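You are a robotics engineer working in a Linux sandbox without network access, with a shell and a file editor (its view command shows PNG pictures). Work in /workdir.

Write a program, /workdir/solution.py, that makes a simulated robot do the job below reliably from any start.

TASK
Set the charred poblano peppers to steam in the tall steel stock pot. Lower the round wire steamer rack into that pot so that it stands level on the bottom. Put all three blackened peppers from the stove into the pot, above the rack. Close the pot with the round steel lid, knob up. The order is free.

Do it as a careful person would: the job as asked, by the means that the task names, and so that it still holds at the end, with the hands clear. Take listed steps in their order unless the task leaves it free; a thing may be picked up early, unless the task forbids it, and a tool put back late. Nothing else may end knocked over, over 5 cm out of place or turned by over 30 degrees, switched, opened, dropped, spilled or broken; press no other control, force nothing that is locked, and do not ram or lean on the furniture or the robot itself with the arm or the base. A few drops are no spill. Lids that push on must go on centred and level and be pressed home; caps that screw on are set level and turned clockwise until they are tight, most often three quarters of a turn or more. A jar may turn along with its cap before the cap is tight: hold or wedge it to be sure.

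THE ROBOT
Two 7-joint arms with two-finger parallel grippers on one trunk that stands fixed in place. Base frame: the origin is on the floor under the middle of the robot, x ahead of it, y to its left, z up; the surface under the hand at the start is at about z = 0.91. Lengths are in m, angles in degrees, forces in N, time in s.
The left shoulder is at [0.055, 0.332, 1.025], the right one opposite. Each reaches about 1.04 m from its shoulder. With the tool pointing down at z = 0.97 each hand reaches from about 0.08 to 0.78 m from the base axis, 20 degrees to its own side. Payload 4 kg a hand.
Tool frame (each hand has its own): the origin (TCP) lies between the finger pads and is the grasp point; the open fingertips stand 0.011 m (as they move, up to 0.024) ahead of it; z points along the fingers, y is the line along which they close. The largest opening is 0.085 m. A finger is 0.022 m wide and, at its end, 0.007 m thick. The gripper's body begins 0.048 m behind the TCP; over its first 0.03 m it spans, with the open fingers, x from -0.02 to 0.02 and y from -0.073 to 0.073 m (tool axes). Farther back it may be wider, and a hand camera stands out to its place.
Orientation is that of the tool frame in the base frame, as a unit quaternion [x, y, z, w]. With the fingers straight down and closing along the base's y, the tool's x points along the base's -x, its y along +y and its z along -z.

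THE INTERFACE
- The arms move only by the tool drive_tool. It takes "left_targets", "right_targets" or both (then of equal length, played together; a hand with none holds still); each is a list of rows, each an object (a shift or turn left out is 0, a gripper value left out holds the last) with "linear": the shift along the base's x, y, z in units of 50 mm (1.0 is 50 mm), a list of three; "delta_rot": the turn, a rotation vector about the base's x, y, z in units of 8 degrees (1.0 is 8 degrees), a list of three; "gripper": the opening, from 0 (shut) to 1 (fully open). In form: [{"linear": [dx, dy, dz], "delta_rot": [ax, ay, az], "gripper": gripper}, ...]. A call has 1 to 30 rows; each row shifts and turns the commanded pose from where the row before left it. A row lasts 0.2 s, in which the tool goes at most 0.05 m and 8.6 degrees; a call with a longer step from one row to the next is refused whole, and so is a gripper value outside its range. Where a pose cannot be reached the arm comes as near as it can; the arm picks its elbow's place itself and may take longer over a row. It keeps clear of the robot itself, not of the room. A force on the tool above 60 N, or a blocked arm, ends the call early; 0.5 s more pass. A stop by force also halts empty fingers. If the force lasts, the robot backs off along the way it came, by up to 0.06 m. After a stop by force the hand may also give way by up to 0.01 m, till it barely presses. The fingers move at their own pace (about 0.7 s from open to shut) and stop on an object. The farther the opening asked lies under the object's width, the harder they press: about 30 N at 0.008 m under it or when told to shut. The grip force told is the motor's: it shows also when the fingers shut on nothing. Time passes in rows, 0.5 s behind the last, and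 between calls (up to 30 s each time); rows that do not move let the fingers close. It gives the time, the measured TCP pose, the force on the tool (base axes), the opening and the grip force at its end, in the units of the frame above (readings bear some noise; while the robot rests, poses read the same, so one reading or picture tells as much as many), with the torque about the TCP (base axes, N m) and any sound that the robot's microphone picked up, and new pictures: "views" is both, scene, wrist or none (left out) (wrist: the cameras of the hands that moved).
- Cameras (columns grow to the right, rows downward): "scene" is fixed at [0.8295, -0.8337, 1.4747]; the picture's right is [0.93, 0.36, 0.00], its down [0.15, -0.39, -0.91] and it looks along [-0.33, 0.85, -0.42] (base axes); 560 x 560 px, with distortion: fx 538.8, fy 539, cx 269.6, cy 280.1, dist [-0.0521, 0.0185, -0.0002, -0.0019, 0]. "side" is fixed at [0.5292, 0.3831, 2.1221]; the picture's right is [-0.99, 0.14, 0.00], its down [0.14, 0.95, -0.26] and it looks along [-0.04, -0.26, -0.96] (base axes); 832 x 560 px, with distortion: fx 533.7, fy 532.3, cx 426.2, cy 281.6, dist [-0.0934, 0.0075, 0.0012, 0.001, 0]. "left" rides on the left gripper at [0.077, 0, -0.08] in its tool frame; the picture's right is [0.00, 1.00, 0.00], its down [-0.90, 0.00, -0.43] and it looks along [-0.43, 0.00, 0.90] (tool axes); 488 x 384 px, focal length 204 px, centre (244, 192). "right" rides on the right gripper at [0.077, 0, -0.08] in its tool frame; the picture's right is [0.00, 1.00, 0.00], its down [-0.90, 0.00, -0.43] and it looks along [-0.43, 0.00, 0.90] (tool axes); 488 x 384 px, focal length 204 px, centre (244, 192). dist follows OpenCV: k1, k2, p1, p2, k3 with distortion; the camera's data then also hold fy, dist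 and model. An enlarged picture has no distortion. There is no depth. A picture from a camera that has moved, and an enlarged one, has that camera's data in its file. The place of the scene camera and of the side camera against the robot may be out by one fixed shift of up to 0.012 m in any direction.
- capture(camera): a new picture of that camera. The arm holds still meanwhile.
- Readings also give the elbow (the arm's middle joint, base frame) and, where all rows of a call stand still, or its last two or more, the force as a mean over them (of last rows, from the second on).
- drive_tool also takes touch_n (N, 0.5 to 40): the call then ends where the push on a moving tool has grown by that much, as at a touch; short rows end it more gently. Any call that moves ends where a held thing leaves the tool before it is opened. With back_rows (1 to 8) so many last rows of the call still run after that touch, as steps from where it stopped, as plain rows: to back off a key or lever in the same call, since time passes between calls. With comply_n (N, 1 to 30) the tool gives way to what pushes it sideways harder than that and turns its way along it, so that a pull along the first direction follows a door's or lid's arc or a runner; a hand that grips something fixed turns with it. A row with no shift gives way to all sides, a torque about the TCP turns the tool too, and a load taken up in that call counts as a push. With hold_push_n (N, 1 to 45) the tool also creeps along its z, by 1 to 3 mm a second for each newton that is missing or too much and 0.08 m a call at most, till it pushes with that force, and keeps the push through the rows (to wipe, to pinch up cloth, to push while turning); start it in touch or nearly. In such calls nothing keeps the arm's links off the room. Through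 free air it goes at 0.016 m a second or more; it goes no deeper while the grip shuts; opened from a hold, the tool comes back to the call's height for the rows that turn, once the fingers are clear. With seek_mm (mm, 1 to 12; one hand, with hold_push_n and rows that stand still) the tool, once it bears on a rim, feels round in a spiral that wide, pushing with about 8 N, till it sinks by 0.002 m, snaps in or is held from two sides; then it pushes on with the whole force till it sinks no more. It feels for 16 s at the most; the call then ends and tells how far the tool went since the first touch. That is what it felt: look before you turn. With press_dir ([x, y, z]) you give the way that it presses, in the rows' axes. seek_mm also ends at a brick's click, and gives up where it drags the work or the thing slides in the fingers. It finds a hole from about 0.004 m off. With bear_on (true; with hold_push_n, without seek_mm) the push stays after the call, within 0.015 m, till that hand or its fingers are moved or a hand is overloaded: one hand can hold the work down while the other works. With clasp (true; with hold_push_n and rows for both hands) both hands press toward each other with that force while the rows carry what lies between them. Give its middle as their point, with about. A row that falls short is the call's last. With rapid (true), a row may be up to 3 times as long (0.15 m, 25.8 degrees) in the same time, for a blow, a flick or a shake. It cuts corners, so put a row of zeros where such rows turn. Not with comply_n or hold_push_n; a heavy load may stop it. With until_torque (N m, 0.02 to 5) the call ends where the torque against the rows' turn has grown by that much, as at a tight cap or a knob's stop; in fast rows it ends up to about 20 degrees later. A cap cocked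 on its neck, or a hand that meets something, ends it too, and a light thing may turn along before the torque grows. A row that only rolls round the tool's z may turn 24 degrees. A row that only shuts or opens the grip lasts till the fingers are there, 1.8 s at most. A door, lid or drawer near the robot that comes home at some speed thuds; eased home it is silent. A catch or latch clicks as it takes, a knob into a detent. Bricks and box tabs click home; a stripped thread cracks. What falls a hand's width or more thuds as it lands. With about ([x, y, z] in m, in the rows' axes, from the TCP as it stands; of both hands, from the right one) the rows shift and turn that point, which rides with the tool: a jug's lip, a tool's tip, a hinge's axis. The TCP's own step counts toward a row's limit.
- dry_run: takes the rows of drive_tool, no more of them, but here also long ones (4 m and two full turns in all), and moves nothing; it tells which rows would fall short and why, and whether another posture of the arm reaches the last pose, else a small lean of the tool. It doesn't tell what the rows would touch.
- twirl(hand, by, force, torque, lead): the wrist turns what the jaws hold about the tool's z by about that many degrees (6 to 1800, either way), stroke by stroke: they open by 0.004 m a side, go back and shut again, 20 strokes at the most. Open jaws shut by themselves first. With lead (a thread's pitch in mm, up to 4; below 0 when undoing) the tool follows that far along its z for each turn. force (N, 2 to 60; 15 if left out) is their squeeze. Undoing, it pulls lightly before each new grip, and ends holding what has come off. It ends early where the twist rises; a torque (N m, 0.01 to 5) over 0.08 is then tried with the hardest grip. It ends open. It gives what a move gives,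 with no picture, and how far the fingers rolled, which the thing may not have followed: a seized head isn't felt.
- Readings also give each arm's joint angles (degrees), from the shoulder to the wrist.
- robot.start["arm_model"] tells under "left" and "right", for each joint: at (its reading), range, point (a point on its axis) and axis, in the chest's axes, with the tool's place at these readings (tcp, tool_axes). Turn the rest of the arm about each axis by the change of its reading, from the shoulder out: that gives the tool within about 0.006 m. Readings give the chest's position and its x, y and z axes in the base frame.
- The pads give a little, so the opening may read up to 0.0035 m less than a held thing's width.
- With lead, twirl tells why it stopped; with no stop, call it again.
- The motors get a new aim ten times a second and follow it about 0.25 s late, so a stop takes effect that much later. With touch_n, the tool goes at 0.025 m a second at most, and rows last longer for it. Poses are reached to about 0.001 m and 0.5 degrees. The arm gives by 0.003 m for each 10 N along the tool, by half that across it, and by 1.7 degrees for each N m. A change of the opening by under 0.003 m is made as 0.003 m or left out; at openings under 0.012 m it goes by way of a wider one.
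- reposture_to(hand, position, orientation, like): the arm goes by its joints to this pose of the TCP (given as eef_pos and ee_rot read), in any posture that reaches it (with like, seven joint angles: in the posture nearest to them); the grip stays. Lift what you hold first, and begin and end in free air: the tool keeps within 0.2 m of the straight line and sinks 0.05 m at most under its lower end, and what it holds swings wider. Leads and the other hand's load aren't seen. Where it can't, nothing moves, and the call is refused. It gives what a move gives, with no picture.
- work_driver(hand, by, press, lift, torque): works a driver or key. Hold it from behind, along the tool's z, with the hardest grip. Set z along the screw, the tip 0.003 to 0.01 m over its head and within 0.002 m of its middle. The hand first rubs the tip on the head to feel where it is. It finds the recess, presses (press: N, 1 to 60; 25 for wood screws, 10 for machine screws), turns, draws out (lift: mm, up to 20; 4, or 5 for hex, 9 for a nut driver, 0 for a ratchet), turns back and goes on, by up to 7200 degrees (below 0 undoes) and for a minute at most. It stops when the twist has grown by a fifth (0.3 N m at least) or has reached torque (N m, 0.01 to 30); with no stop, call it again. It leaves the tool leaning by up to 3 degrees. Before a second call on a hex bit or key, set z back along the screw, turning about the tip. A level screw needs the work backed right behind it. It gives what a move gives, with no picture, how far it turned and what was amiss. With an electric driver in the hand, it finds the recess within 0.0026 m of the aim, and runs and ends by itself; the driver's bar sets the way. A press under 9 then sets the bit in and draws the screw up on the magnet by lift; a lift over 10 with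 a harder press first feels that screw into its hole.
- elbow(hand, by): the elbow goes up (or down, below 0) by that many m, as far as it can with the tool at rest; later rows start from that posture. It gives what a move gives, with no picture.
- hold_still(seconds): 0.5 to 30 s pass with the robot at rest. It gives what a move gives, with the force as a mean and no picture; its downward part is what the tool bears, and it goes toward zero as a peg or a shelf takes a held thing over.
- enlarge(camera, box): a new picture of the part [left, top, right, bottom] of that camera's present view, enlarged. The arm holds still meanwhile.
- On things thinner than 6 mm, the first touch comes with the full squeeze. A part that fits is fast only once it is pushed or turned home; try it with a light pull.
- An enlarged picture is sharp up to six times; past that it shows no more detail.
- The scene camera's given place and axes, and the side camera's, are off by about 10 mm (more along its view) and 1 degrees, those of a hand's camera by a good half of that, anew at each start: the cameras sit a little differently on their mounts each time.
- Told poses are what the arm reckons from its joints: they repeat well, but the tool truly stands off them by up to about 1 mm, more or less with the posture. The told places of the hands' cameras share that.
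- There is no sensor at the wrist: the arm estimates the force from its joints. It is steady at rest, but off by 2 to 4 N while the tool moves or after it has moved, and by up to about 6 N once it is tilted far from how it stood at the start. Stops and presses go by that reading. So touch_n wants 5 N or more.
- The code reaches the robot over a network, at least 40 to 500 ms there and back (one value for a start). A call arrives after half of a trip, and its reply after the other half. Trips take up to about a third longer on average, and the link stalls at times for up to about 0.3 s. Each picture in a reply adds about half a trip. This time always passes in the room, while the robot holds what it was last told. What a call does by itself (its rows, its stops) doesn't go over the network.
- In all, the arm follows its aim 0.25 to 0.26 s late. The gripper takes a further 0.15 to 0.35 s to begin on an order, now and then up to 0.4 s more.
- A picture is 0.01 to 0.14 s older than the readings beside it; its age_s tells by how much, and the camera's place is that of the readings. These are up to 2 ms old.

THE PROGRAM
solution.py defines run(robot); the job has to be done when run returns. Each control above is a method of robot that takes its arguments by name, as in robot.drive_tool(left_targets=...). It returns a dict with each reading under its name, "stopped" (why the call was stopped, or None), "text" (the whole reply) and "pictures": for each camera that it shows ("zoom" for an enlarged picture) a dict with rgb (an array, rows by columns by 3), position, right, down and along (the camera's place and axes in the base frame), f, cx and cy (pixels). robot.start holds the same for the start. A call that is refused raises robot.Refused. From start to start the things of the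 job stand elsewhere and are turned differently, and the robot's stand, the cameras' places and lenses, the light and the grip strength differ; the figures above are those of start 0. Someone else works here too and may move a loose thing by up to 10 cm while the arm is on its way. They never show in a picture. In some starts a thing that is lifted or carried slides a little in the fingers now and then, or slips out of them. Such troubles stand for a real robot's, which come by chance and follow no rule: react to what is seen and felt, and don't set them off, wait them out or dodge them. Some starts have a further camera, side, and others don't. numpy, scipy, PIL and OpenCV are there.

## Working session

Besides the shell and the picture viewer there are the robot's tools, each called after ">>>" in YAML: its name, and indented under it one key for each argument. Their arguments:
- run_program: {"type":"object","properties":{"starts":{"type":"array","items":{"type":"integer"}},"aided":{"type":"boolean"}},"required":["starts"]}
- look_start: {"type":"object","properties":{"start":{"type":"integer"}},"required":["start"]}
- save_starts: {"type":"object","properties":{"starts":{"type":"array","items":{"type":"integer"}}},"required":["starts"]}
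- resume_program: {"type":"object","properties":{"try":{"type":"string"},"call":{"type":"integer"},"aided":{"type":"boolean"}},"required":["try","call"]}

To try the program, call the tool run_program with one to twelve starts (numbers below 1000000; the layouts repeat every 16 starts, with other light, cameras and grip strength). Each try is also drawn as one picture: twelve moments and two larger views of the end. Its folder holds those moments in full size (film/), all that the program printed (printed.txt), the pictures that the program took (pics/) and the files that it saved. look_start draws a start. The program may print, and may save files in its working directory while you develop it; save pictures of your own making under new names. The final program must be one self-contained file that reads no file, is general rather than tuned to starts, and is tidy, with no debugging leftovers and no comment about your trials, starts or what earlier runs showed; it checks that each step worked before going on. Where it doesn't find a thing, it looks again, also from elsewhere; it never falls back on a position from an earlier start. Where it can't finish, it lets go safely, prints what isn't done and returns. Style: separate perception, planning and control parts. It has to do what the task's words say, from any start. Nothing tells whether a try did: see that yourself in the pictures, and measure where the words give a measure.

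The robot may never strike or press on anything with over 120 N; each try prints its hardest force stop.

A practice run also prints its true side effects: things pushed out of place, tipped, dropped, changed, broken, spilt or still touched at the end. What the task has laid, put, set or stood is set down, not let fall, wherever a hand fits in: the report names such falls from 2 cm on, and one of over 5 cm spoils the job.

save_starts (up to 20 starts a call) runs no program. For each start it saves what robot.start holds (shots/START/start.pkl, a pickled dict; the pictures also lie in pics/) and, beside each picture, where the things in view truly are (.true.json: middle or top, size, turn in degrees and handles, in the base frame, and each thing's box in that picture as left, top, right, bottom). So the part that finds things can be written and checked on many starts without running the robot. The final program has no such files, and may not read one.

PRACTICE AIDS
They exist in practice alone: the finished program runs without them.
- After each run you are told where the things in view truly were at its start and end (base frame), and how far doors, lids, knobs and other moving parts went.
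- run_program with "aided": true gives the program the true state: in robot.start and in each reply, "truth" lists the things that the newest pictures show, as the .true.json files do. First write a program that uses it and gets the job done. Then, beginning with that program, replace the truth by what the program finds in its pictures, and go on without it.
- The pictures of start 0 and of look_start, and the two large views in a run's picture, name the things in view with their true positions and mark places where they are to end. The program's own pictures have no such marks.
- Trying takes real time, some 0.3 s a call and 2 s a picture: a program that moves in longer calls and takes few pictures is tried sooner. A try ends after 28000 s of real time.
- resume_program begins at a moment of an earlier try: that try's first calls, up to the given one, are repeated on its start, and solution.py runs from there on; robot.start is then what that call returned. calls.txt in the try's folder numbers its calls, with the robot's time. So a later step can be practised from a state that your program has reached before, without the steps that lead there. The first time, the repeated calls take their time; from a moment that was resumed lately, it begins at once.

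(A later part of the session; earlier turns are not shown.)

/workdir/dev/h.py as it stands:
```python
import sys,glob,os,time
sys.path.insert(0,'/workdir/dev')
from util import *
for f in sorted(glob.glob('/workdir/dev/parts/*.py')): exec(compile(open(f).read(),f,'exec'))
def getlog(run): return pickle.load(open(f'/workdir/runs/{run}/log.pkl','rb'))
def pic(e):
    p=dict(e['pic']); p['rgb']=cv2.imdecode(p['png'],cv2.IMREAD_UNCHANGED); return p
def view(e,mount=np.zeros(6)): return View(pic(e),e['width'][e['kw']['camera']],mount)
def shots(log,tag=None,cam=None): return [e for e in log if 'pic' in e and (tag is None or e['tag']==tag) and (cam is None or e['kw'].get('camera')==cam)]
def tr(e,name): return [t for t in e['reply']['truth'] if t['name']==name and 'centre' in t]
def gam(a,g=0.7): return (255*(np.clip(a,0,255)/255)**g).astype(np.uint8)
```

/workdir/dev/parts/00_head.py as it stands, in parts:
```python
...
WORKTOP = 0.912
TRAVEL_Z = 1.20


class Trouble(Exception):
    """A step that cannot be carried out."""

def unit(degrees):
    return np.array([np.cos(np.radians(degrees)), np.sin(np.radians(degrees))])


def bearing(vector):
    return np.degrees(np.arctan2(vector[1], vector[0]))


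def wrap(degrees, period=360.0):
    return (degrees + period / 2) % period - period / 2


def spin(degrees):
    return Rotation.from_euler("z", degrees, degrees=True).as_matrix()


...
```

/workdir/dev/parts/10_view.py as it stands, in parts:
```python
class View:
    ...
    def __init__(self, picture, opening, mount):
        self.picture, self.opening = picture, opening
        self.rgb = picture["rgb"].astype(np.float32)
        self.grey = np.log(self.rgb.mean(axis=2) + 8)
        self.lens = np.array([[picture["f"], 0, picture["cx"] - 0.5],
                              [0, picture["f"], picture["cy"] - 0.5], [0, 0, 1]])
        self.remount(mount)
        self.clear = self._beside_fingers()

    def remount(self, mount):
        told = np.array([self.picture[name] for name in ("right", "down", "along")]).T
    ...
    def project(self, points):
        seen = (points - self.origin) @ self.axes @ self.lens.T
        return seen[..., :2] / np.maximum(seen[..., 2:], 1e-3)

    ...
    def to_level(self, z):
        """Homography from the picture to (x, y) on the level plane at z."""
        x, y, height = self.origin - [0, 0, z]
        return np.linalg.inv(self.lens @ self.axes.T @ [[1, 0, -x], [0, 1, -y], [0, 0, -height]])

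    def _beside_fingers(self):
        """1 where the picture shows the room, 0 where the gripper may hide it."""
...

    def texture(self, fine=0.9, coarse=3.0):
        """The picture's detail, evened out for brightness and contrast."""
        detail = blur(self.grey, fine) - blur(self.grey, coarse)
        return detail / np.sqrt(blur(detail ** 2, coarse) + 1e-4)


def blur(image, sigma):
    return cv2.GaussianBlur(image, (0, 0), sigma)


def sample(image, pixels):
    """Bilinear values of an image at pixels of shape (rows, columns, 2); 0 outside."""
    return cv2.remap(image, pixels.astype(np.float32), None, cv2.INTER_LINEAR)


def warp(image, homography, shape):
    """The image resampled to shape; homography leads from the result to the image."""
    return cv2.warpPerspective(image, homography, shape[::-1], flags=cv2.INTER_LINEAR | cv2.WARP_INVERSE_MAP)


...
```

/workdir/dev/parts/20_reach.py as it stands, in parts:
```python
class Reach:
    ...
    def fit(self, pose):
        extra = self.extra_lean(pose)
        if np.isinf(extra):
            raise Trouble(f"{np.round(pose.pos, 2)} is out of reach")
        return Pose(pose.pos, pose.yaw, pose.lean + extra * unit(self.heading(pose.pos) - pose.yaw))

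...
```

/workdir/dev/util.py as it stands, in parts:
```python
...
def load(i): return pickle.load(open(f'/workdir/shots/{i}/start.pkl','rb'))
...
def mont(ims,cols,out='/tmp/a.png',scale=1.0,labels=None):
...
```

View /tmp/a.png

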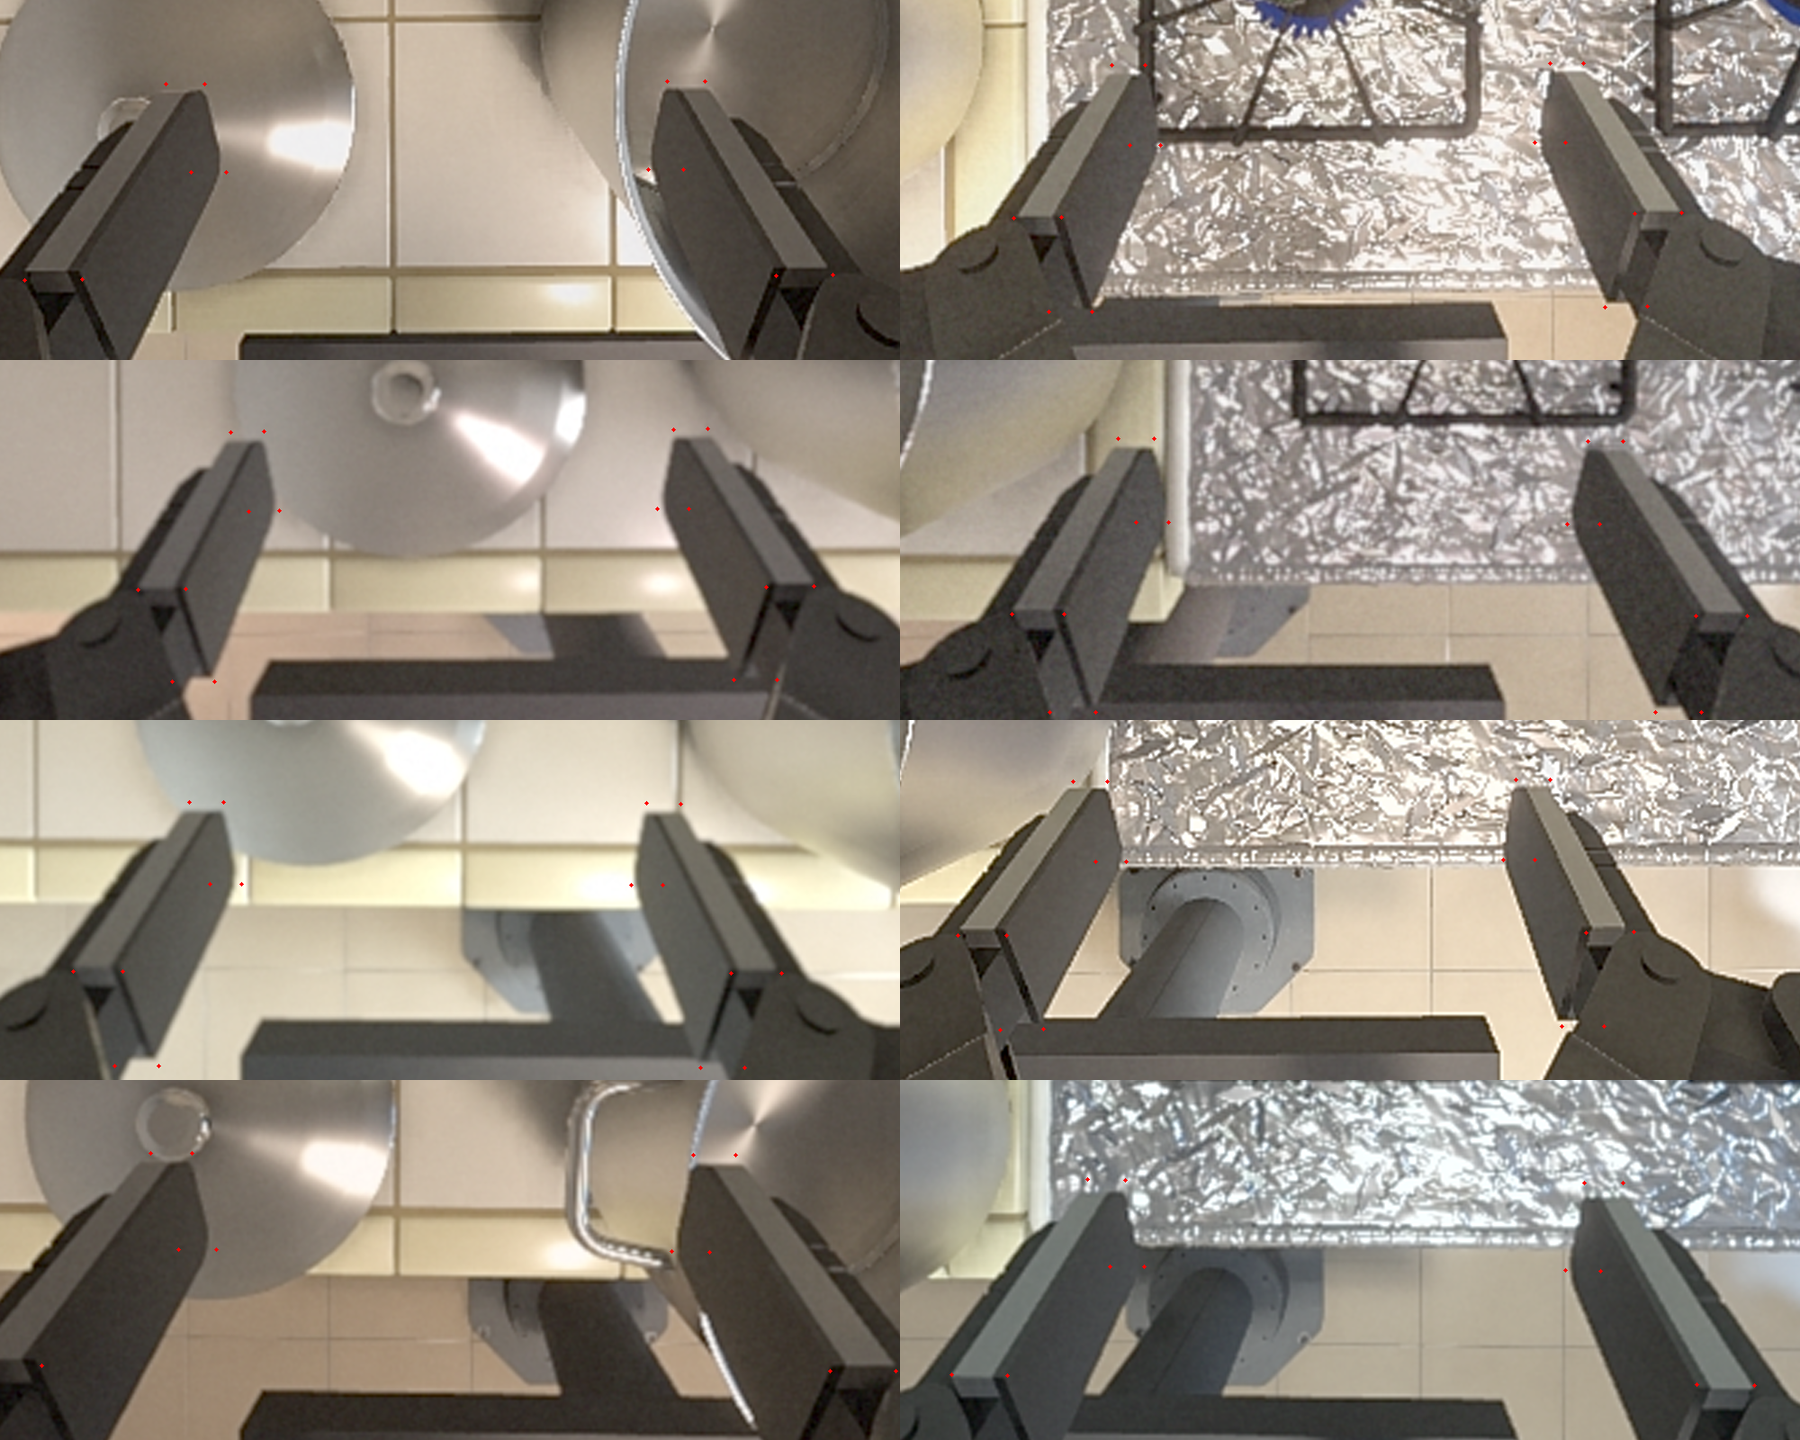

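```bash
cd /workdir/dev; cat > t3.py <<'E'
from h import *
M=pickle.load(open('mounts.pkl','rb'))
ims=[]
def ortho(v,c,z,half=0.16,res=0.001):
    n=int(2*half/res)
    H=np.linalg.inv(v.to_level(z))@np.array([[0,-res,c[0]+half],[-res,0,c[1]+half],[0,0,1]])
    return warp(v.rgb*(0.5+0.5*v.clear[...,None]),H,(n,n))
for name,z,r in (('tamale pot',1.103,0.1215),('steamer rack',0.948,0.104),('tamale pot lid',0.92,0.1225)):
  for s in (0,3,8,11,12,13):
    log=getlog(f'005_start{s}')
    e=shots(log,name,'left')[0];v=view(e,M[s,'left']);c=tr(e,name)[0]['centre']
    im=gam(ortho(v,c,z))
    for a in range(0,360,15): cv2.circle(im,tuple((160+r*1000*unit(a)).round().astype(int).tolist()),0,(255,0,0),-1)
    ims.append(im)
mont(ims,6)
log=getlog('005_start0')
e=shots(log,'tamale pot','left')[0];v=view(e,M[0,'left'])
def polar(v,c,z,r0,r1):
    a=np.arange(0,360,0.5);r=np.arange(r0,r1,0.0002)
    P=np.stack([c[0]+r[:,None]*np.cos(np.radians(a)),c[1]+r[:,None]*np.sin(np.radians(a)),np.full((len(r),len(a)),z)],-1)
    im=gam(sample(v.rgb,v.project(P)))
    for k in range(0,len(r),25): im[k,:10]=(255,0,0)
    return im
ims=[]
for s in (0,13):
  log=getlog(f'005_start{s}')
  for name,z,r0,r1 in (('tamale pot',1.103,0.1,0.13),('steamer rack',0.948,0.085,0.115),('tamale pot lid',0.92,0.1,0.13),('tamale pot lid',0.968,0.0,0.03)):
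    e=shots(log,name,'left')[0];ims.append(polar(view(e,M[s,'left']),tr(e,name)[0]['centre'],z,r0,r1))
mont(ims,2,'/tmp/b.png')
E
python3 t3.py
```

```text
(no output)
```

View /tmp/a.png

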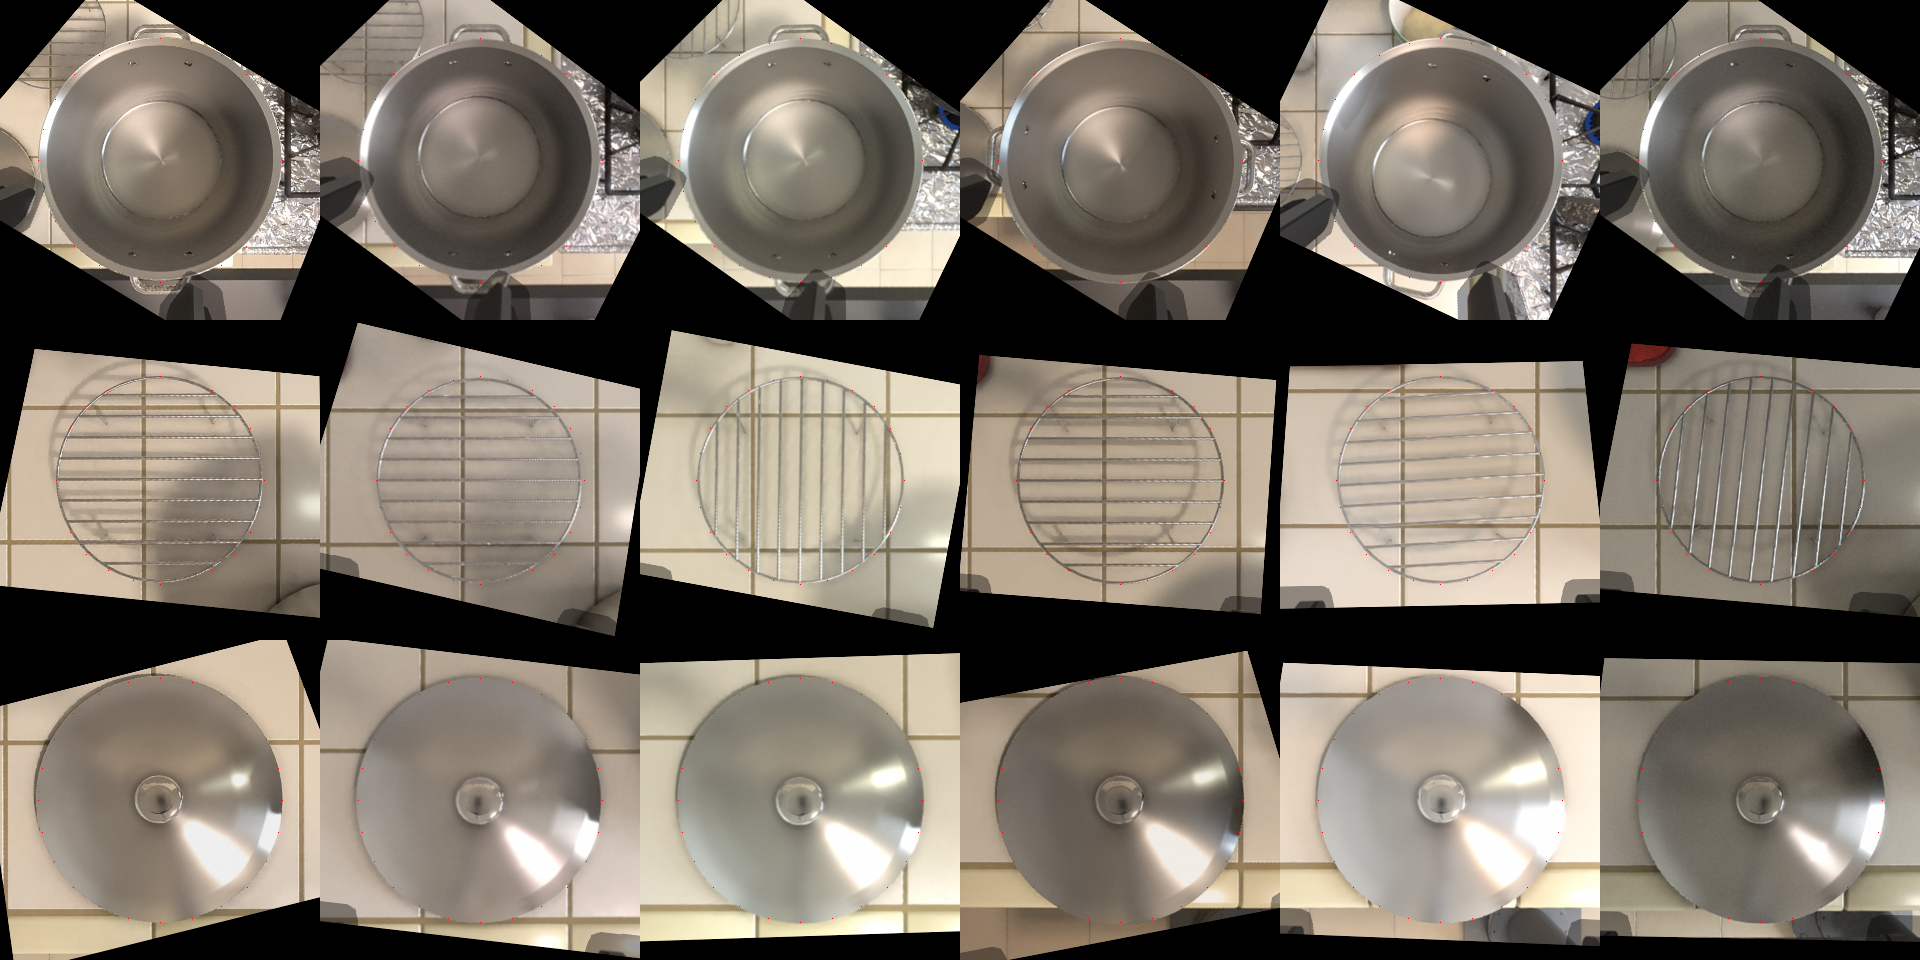

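View /tmp/b.png

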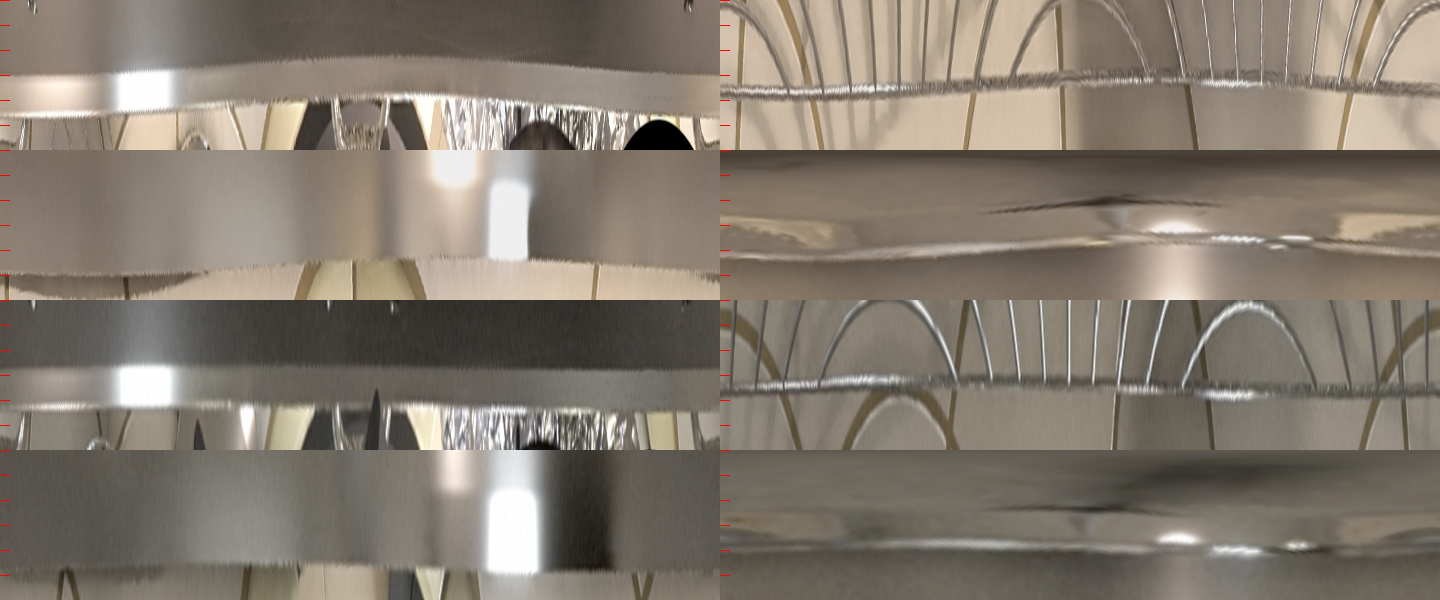

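```bash
cd /workdir/dev; cat > parts/12_outline.py <<'E'

def ring(radius, z=0.0, count=90):
    """An outline: short strokes of shape (count, 2 ends, 3)."""
    angles = np.linspace(0, 2 * np.pi, count, endpoint=False)[:, None] + [0, 1e-3 / radius]
    return np.stack([radius * np.cos(angles), radius * np.sin(angles), np.full(angles.shape, z)], axis=-1)


def rods(offsets):
    """An outline of chords of the rack, running along x."""
    return np.array([[[x, y, 0], [x + 1e-3, y, 0]] for y in offsets for x in np.arange(-0.09, 0.095, 0.01)
                     if np.hypot(x, y) < RACK_RADIUS - 0.008])


# z is the height of a thing's rim when it stands on the worktop; outlines are given from there.
Kind = namedtuple("Kind", "name z radius rim detail")
POT = Kind("pot", RIM_Z, POT_OUTER, np.vstack([ring(POT_OUTER), ring(POT_INNER)]), ring(0.111, -0.183))
RACK = Kind("rack", WORKTOP + 0.036, RACK_RADIUS, ring(RACK_RADIUS, count=140), rods(ROD_PITCH * np.arange(-4, 5)))
LID = Kind("lid", WORKTOP + 0.011, LID_RADIUS, ring(LID_RADIUS), ring(KNOB_RADIUS, KNOB_RISE, 30))


class Sighting(namedtuple("Sighting", "pos axes score")):
    @property
    def tilt(self):
        return np.degrees(np.arccos(np.clip(self.axes[2, 2], -1, 1)))


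def agreement(views, outline, places, slack):
    """How well picture edges run along the outline (give or take slack), for each place."""
    total, weight = np.zeros(len(places)), np.zeros(len(places))
    for view in views:
        distance = view.origin[2] - places[0, 2] - outline[0, 0, 2]
        edges = view.edges(slack * view.lens[0, 0] / max(distance, 0.08))
        for first in range(0, len(places), 4000):
            part = slice(first, first + 4000)
            pixels = view.project((places[part, None, None] + outline).astype(np.float32))
            du, dv = np.moveaxis(pixels[:, :, 1] - pixels[:, :, 0], -1, 0)
            cos2, sin2, clear = np.moveaxis(sample(edges, pixels[:, :, 0]), -1, 0)
            along = (cos2 * (dv ** 2 - du ** 2) - sin2 * 2 * du * dv) / (du ** 2 + dv ** 2 + 1e-12)
            total[part] += np.sum(along * clear, axis=1)
            weight[part] += np.sum(clear, axis=1)
    return total / np.maximum(weight, 0.5 * len(outline))


def refine(views, outline, guess, free):
    """Climb to the best fit. free picks from x, y, z and the turns about them."""
    def moved(values):
        change = np.zeros(6)
        change[list(free)] = values
        return guess.pos + change[:3], Rotation.from_rotvec(change[3:] * 10).as_matrix() @ guess.axes

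    def misfit(values, slack):
        pos, axes = moved(values)
        return -agreement(views, outline @ axes.T, pos[None], slack)[0]

    values = np.zeros(len(free))
    for slack in (0.003, 0.0015, 0.0008):
        simplex = values + slack * np.vstack([np.zeros(len(free)), np.eye(len(free))])
        best = optimize.minimize(misfit, values, (slack,), "Nelder-Mead",
                                 options={"initial_simplex": simplex, "xatol": 1e-4, "fatol": 1e-3})
        values = best.x
    return Sighting(*moved(values), -best.fun)


def find_round(views, kind, middle, span, avoid=()):
    """The best match of a level thing within span of middle, outside the (place, radius) to avoid."""
    x, y = np.meshgrid(*(np.arange(c - s, c + s, 0.005) for c, s in zip(middle, np.broadcast_to(span, 2))))
    places = np.column_stack([x.ravel(), y.ravel(), np.full(x.size, kind.z)])
    scores = agreement(views, kind.rim[::2], places, 0.0025)
    for place, radius in avoid:
        scores[np.linalg.norm(places[:, :2] - place[:2], axis=1) < radius] = -1
    found = []
    for _ in range(3):
        peak = places[scores.argmax()]
        scores[np.linalg.norm(places - peak, axis=1) < 0.02] = -1
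        seen = refine(views, kind.rim, Sighting(peak, np.eye(3), 0), (0, 1))
        turns = [spin(yaw) for yaw in range(0, 180, 2)] if kind is RACK else [np.eye(3)]
        axes = max(turns, key=lambda turn: agreement(views, kind.detail @ turn.T, seen.pos[None], 0.0015)[0])
        found.append(refine(views, np.vstack([kind.rim, kind.detail]), Sighting(seen.pos, axes, 0),
                            (0, 1, 5) if kind is RACK else (0, 1)))
    find_round.dbg = found
    return max(found, key=lambda seen: seen.score)

E
python3 - <<'E'
import re
p='/workdir/dev/parts/10_view.py';s=open(p).read()
s=s.replace('''        self.clear = self._beside_fingers()
''','''        self.clear = self._beside_fingers()
        self._edges = {}
''')
s=s.replace('''    def texture(self''','''    def edges(self, spread):
        """Per pixel: the doubled-angle direction of edges, spread over some pixels, and clear."""
        level = round(2 * np.log2(max(spread, 0.5)))
        if level not in self._edges:
            gy, gx = np.gradient(blur(self.grey, 0.8))
            field = np.dstack([gx ** 2 - gy ** 2, 2 * gx * gy]) / (gx ** 2 + gy ** 2 + 0.03 ** 2)[..., None]
            self._edges[level] = np.dstack([blur(field, 2 ** (level / 2)), self.clear])
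        return self._edges[level]

    def texture(self''')
open(p,'w').write(s)
p='/workdir/dev/parts/00_head.py';s=open(p).read()
s=s.replace('''TRAVEL_Z = 1.20
''','''TRAVEL_Z = 1.20
RIM_Z, POT_INNER, POT_OUTER = WORKTOP + 0.191, 0.1135, 0.1212
RACK_RADIUS, ROD_PITCH = 0.102, 0.021
LID_RADIUS, KNOB_RADIUS, KNOB_RISE = 0.1225, 0.0195, 0.044
''')
open(p,'w').write(s)
E
cat > t4.py <<'E'
from h import *
M=pickle.load(open('mounts.pkl','rb'))
for s in (0,3,8,11,12,13):
    log=getlog(f'005_start{s}');m=M[s,'left']
    cal=shots(log,'cal','left')
    V=[view(e,m) for e in [cal[0],cal[2],cal[5]]+shots(log,'survey')]
    avoid=[]
    for kind,name in ((POT,'tamale pot'),(LID,'tamale pot lid'),(RACK,'steamer rack')):
        t=time.time();f=find_round(V,kind,(0.62,0.22),(0.36,0.45),avoid);dt=time.time()-t
        oth=[round(q.score,2) for q in find_round.dbg]
        e=shots(log,name,'left');T=tr(e[0],name)[0]
        avoid.append((f.pos,0.18))
        o=[]
        for ee in e:
            t=time.time();g=find_round([view(ee,m)],kind,f.pos[:2],0.03);o+=[((g.pos-T['centre'])[:2]*1000).round(1),round(g.score,2),round(wrap(bearing(g.axes[:,0])-T['yaw'],180),1) if kind is RACK else '']
        g=refine([view(ee,m) for ee in e],np.vstack([kind.rim,kind.detail]),g,range(6) if kind is RACK else range(5))
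        print(s,kind.name,((f.pos-T['centre'])[:2]*1000).round(1),np.array(oth),round(dt,1),'|',*o,'| z',round((g.pos[2]-kind.z)*1000,1),round(g.tilt,1))
    e=shots(log,'tamale pot','right')[0];g=find_round([view(e,M[s,'right'])],POT,avoid[0][0][:2],0.03);print('   right',((g.pos-tr(e,'tamale pot')[0]['centre'])[:2]*1000).round(1),round(g.score,2))
E
python3 t4.py
```

```text
0 pot [ 2.5 -0.5] [ 0.45  0.07 -0.02] 2.1 | [2.  0.7] 0.69  [2.3 1.4] 0.61  | z -0.2 0.9
0 lid [3.9 0.9] [0.59 0.28 0.31] 1.1 | [1.  1.4] 0.63  [0.8 1.6] 0.66  | z -0.7 0.6
0 rack [1.7 3.4] [0.32 0.59 0.28] 1.7 | [0.8 2.2] 0.65 0.4 [1.4 2.5] 0.64 0.2 | z 2.2 0.9
   right [ 0.  -0.5] 0.65
3 pot [0.9 1.3] [0.43 0.09 0.2 ] 2.1 | [0.5 2. ] 0.57  [3.5 3.6] 0.5  | z -3.2 0.3
3 lid [-0.2  1.7] [0.48 0.33 0.28] 1.1 | [1.9 1.8] 0.56  [1.5 2. ] 0.57  | z 2.1 1.2
3 rack [168.8 224.1] [0.36 0.27 0.36] 1.8 | [144.  227.9] 0.04 -85.5 [169.4 112.1] 0.14 10.6 | z -2.3 8.5
   right [ 0.7 -0.6] 0.67
8 pot [0.2 0.2] [0.47 0.14 0.02] 2.1 | [ 0.4 -0.7] 0.73  [ 0.3 -0.2] 0.64  | z 0.0 0.7
8 lid [ 0.5 -1.2] [0.63 0.3  0.34] 1.1 | [ 0.3 -0.3] 0.58  [-0.6  0.1] 0.59  | z 3.4 0.8
8 rack [1.6 2.3] [0.62 0.26 0.31] 1.8 | [-0.1  1. ] 0.67 0.4 [0.1 0.7] 0.65 0.3 | z 2.5 1.5
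   right [-1.1 -0. ] 0.65
11 pot [-0.2 -0.2] [0.41 0.12 0.18] 2.1 | [-1.2  0. ] 0.69  [-0.3  0.5] 0.57  | z 0.1 0.8
11 lid [ 1.3 -0.2] [0.66 0.4  0.32] 1.2 | [-0.5  0.2] 0.63  [-0.3  0.7] 0.68  | z -0.1 0.5
11 rack [-2.1  1.7] [0.62 0.28 0.26] 1.9 | [0.1 1.4] 0.69 0.6 [0.3 1.2] 0.67 0.0 | z 2.8 2.0
   right [0.  0.3] 0.66
12 pot [-4.5  2.1] [0.29 0.17 0.23] 2.2 | [ 0.3 -0.2] 0.71  [-0.1 -0.1] 0.62  | z -0.2 0.3
12 lid [-0.1 -0.3] [0.5  0.33 0.33] 1.1 | [ 0.7 -0.6] 0.55  [ 0.6 -0.6] 0.6  | z 2.8 0.4
12 rack [-1.3  2.4] [0.34 0.51 0.34] 1.8 | [0.5 1.2] 0.63 0.8 [0.5 0.6] 0.63 0.2 | z 3.0 1.6
   right [-2.1  1.1] 0.69
13 pot [ 1.  -0.8] [0.47 0.09 0.07] 2.2 | [ 0.5 -0.3] 0.75  [ 0.7 -0.2] 0.66  | z 0.2 0.3
13 lid [-0.  -1.8] [0.49 0.44 0.38] 1.1 | [ 0.7 -0.7] 0.62  [ 0.9 -0.7] 0.63  | z 2.3 0.4
13 rack [3.3 1.7] [0.58 0.28 0.25] 1.8 | [ 2.  -1.1] 0.72 -0.6 [ 1.9 -1.1] 0.73 -0.7 | z 3.1 0.9
   right [ 0.3 -1.5] 0.65
```

```bash
cd /workdir; ls; ls dev dev/parts runs; cat dev/parts/00_head.py dev/parts/10_view.py
```

```text
dev
pics
runs
shots
solution.py
start0
dev:
collect.py
h.py
lib0.py
lib1.py
mounts.pkl
parts
rec.py
t1.py
t2.py
t3.py
t4.py
util.py

dev/parts:
00_head.py
10_view.py
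12_outline.py
20_reach.py
30_arm.py

runs:
002_start0
003_start0
004_start0
005_start0
005_start11
005_start12
005_start13
005_start3
005_start8
"""Steam three charred peppers: rack into the stock pot, peppers on it, lid on top."""
from collections import namedtuple

import cv2
import numpy as np
from scipy import ndimage, optimize
from scipy.spatial.transform import Rotation

FULL_OPENING = 0.085
CAMERA_PLACE = np.array([0.077, 0.0, -0.08])    # hand camera, tool frame
CAMERA_PITCH = 25.4                             # its angle to the fingers
CAMERA_AXES = np.array([[0, -0.903, -0.4296], [1, 0, 0], [0, -0.4296, 0.903]])  # right, down, along
PICTURE_SIZE = np.array([488, 384])
FOCAL = 203.9
WORKTOP = 0.912
TRAVEL_Z = 1.20
RIM_Z, POT_INNER, POT_OUTER = WORKTOP + 0.191, 0.1135, 0.1212
RACK_RADIUS, ROD_PITCH = 0.102, 0.021
LID_RADIUS, KNOB_RADIUS, KNOB_RISE = 0.1225, 0.0195, 0.044


class Trouble(Exception):
    """A step that cannot be carried out."""


def unit(degrees):
    return np.array([np.cos(np.radians(degrees)), np.sin(np.radians(degrees))])


def bearing(vector):
    return np.degrees(np.arctan2(vector[1], vector[0]))


def wrap(degrees, period=360.0):
    return (degrees + period / 2) % period - period / 2


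def spin(degrees):
    return Rotation.from_euler("z", degrees, degrees=True).as_matrix()


def at(xy, z):
    return np.array([xy[0], xy[1], z], float)


class Pose(namedtuple("Pose", "pos yaw lean")):
    """Tool pose. yaw is the bearing of the tool's x (the camera's side). lean swings the
    fingers from straight down toward that bearing and toward its left, in degrees."""
    DOWN = np.diag([1.0, -1.0, -1.0])

    def __new__(cls, pos, yaw, lean=(0.0, 0.0)):
        return super().__new__(cls, np.array(pos, float), float(yaw), np.array(lean, float))

    @classmethod
    def from_axes(cls, pos, axes, near_yaw):
        z = axes[:, 2]
        tilt = np.arccos(np.clip(-z[2], -1, 1)) * z[:2] / max(np.hypot(*z[:2]), 1e-9)
        upright = Rotation.from_rotvec([-tilt[1], tilt[0], 0]).as_matrix() @ axes
        yaw = near_yaw + wrap(bearing(upright[:, 0]) - near_yaw)
        return cls(pos, yaw, spin(-yaw)[:2, :2] @ np.degrees(tilt))

    @property
    def axes(self):
        swing = Rotation.from_rotvec([self.lean[1], -self.lean[0], 0], degrees=True)
        return spin(self.yaw) @ swing.as_matrix() @ self.DOWN

    def to(self, pos):
        return Pose(pos, self.yaw, self.lean)

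    def at_height(self, z):
        return self.to(at(self.pos, z))

    def toward(self, other, share):
        return Pose(*(a + share * (b - a) for a, b in zip(self, other)))

    def carry(self, points):
        """Points of the tool frame in the base frame."""
        return points @ self.axes.T + self.pos


def fingertip_lead(opening):
    """How far the fingertips stand ahead of the TCP; the fingers swing on 57 mm links."""
    return np.sqrt(0.057 ** 2 - (opening / 2 - 0.0055) ** 2) - 0.0324


class View:
    """A hand camera's picture. mount is the camera's error on its bracket: a shift and a
    rotation vector in its own axes."""

    def __init__(self, picture, opening, mount):
        self.picture, self.opening = picture, opening
        self.rgb = picture["rgb"].astype(np.float32)
        self.grey = np.log(self.rgb.mean(axis=2) + 8)
        self.lens = np.array([[picture["f"], 0, picture["cx"] - 0.5],
                              [0, picture["f"], picture["cy"] - 0.5], [0, 0, 1]])
        self.remount(mount)
        self.clear = self._beside_fingers()
        self._edges = {}

    def remount(self, mount):
        told = np.array([self.picture[name] for name in ("right", "down", "along")]).T
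        self.origin = self.picture["position"] + told @ mount[:3]
        self.axes = told @ Rotation.from_rotvec(mount[3:]).as_matrix()
        self.tool_axes = told @ CAMERA_AXES.T
        self.tool_pos = self.picture["position"] - self.tool_axes @ CAMERA_PLACE

    def project(self, points):
        seen = (points - self.origin) @ self.axes @ self.lens.T
        return seen[..., :2] / np.maximum(seen[..., 2:], 1e-3)

    def rays(self, pixels):
        return np.insert(pixels, 2, 1, axis=-1) @ np.linalg.inv(self.lens).T @ self.axes.T

    def to_level(self, z):
        """Homography from the picture to (x, y) on the level plane at z."""
        x, y, height = self.origin - [0, 0, z]
        return np.linalg.inv(self.lens @ self.axes.T @ [[1, 0, -x], [0, 1, -y], [0, 0, -height]])

    def _beside_fingers(self):
        """1 where the picture shows the room, 0 where the gripper may hide it."""
        half, tip = self.opening / 2, fingertip_lead(self.opening)
        blocks = [((-0.03, 0.03), (-0.04, 0.04), (-0.06, -0.055))]
        for side in (-1, 1):
            blocks += [((-0.011, 0.011), (side * half, side * (half + 0.014)), (tip - 0.04, tip)),
                       ((-0.02, 0.02), (side * (half - 0.002), side * 0.075), (-0.065, tip - 0.043))]
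        hidden = np.zeros(self.grey.shape, np.uint8)
        for block in blocks:
            corners = np.array(np.meshgrid(*block)).reshape(3, -1).T @ self.tool_axes.T + self.tool_pos
            cv2.fillConvexPoly(hidden, cv2.convexHull(self.project(corners).astype(np.int32)), 1)
        margin = 0.035 * self.lens[0, 0]
        return (cv2.distanceTransform(1 - hidden, cv2.DIST_L2, 3) > margin).astype(np.float32)

    def edges(self, spread):
        """Per pixel: the doubled-angle direction of edges, spread over some pixels, and clear."""
        level = round(2 * np.log2(max(spread, 0.5)))
        if level not in self._edges:
            gy, gx = np.gradient(blur(self.grey, 0.8))
            field = np.dstack([gx ** 2 - gy ** 2, 2 * gx * gy]) / (gx ** 2 + gy ** 2 + 0.03 ** 2)[..., None]
            self._edges[level] = np.dstack([blur(field, 2 ** (level / 2)), self.clear])
        return self._edges[level]

    def texture(self, fine=0.9, coarse=3.0):
        """The picture's detail, evened out for brightness and contrast."""
        detail = blur(self.grey, fine) - blur(self.grey, coarse)
        return detail / np.sqrt(blur(detail ** 2, coarse) + 1e-4)


def blur(image, sigma):
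    return cv2.GaussianBlur(image, (0, 0), sigma)


def sample(image, pixels):
    """Bilinear values of an image at pixels of shape (rows, columns, 2); 0 outside."""
    return cv2.remap(image, pixels.astype(np.float32), None, cv2.INTER_LINEAR)


def warp(image, homography, shape):
    """The image resampled to shape; homography leads from the result to the image."""
    return cv2.warpPerspective(image, homography, shape[::-1], flags=cv2.INTER_LINEAR | cv2.WARP_INVERSE_MAP)


def track_corners(views):
    """Corners of the first view and where they are in the others (NaN where lost)."""
    def trackable(view):
        detail = blur(view.grey, 0.7) - blur(view.grey, 6)
        return np.clip(128 + 60 * detail / np.sqrt(blur(detail ** 2, 8) + 1e-3), 0, 255).astype(np.uint8)

    first, base = views[0], trackable(views[0])
    room = cv2.erode(first.clear, np.ones((15, 15)), borderValue=0).astype(np.uint8)
    corners = cv2.goodFeaturesToTrack(base, 500, 0.03, 8, mask=room, blockSize=7)
    tracks = []
    for view in views[1:]:
        homography = np.linalg.inv(view.to_level(WORKTOP)) @ first.to_level(WORKTOP)
        other = warp(trackable(view), homography, base.shape)
        there, found, _ = cv2.calcOpticalFlowPyrLK(base, other, corners, None, winSize=(15, 15), maxLevel=2)
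        back, _, _ = cv2.calcOpticalFlowPyrLK(other, base, there, None, winSize=(15, 15), maxLevel=2)
        pixels = cv2.perspectiveTransform(there, homography)
        seen = sample(cv2.erode(view.clear, np.ones((15, 15)), borderValue=0), pixels)[:, 0] > 0.99
        good = seen & (found[:, 0] > 0) & (np.linalg.norm(back - corners, axis=2)[:, 0] < 0.5)
        tracks.append(np.where(good[:, None], pixels[:, 0], np.nan))
    tracks = np.array(tracks)
    keep = np.isfinite(tracks[..., 0]).sum(axis=0) >= 3
    return corners[keep, 0].astype(float), tracks[:, keep]


def calibrate(views):
    """The mount error that makes the corners tracked through the views meet in space."""
    corners, tracks = track_corners(views)
    seen = np.isfinite(tracks[..., :1])
    tracks = np.nan_to_num(tracks)
    spread = np.repeat([0.006, 0.012], 3)

    def misses(mount, nearness):
        for view in views:
            view.remount(mount)
        points = views[0].origin + views[0].rays(corners) / nearness[:, None]
        return (np.array([view.project(points) for view in views[1:]]) - tracks) * seen

    mount = np.zeros(6)
    nearness = np.full(len(corners), 1 / (views[0].origin[2] - WORKTOP))
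    for scale in np.geomspace(6, 0.4, 25):
        miss = misses(mount, nearness)
        weight = 1 / (1 + np.sum(miss ** 2, axis=2, keepdims=True) / scale ** 2) ** 2 / scale ** 2
        by_mount = np.stack([(misses(mount + step, nearness) - miss) / 1e-5 for step in 1e-5 * np.eye(6)], axis=-1)
        by_depth = (misses(mount, nearness + 1e-4) - miss) / 1e-4
        depth_depth = np.sum(weight * by_depth ** 2, axis=(0, 2)) + 1e-2
        depth_miss = np.sum(weight * by_depth * miss, axis=(0, 2))
        mixed = np.einsum("vpc,vpcm->pm", weight * by_depth, by_mount)
        normal = (np.einsum("vpcm,vpcn->mn", weight[..., None] * by_mount, by_mount)
                  - mixed.T @ (mixed / depth_depth[:, None]) + np.diag(spread ** -2))
        slope = (np.einsum("vpc,vpcm->m", weight * miss, by_mount)
                 - mixed.T @ (depth_miss / depth_depth) + mount / spread ** 2)
        step = -np.linalg.solve(normal, slope)
        mount = mount + step
        nearness = np.clip(nearness - (depth_miss + mixed @ step) / depth_depth, 0.3, 8)
    agreeing = np.sum((np.linalg.norm(misses(mount, nearness), axis=2) < 0.7) & seen[..., 0])
    calibrate.dbg = views[0].origin + views[0].rays(corners) / nearness[:, None], seen.sum()
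    return mount, agreeing
```

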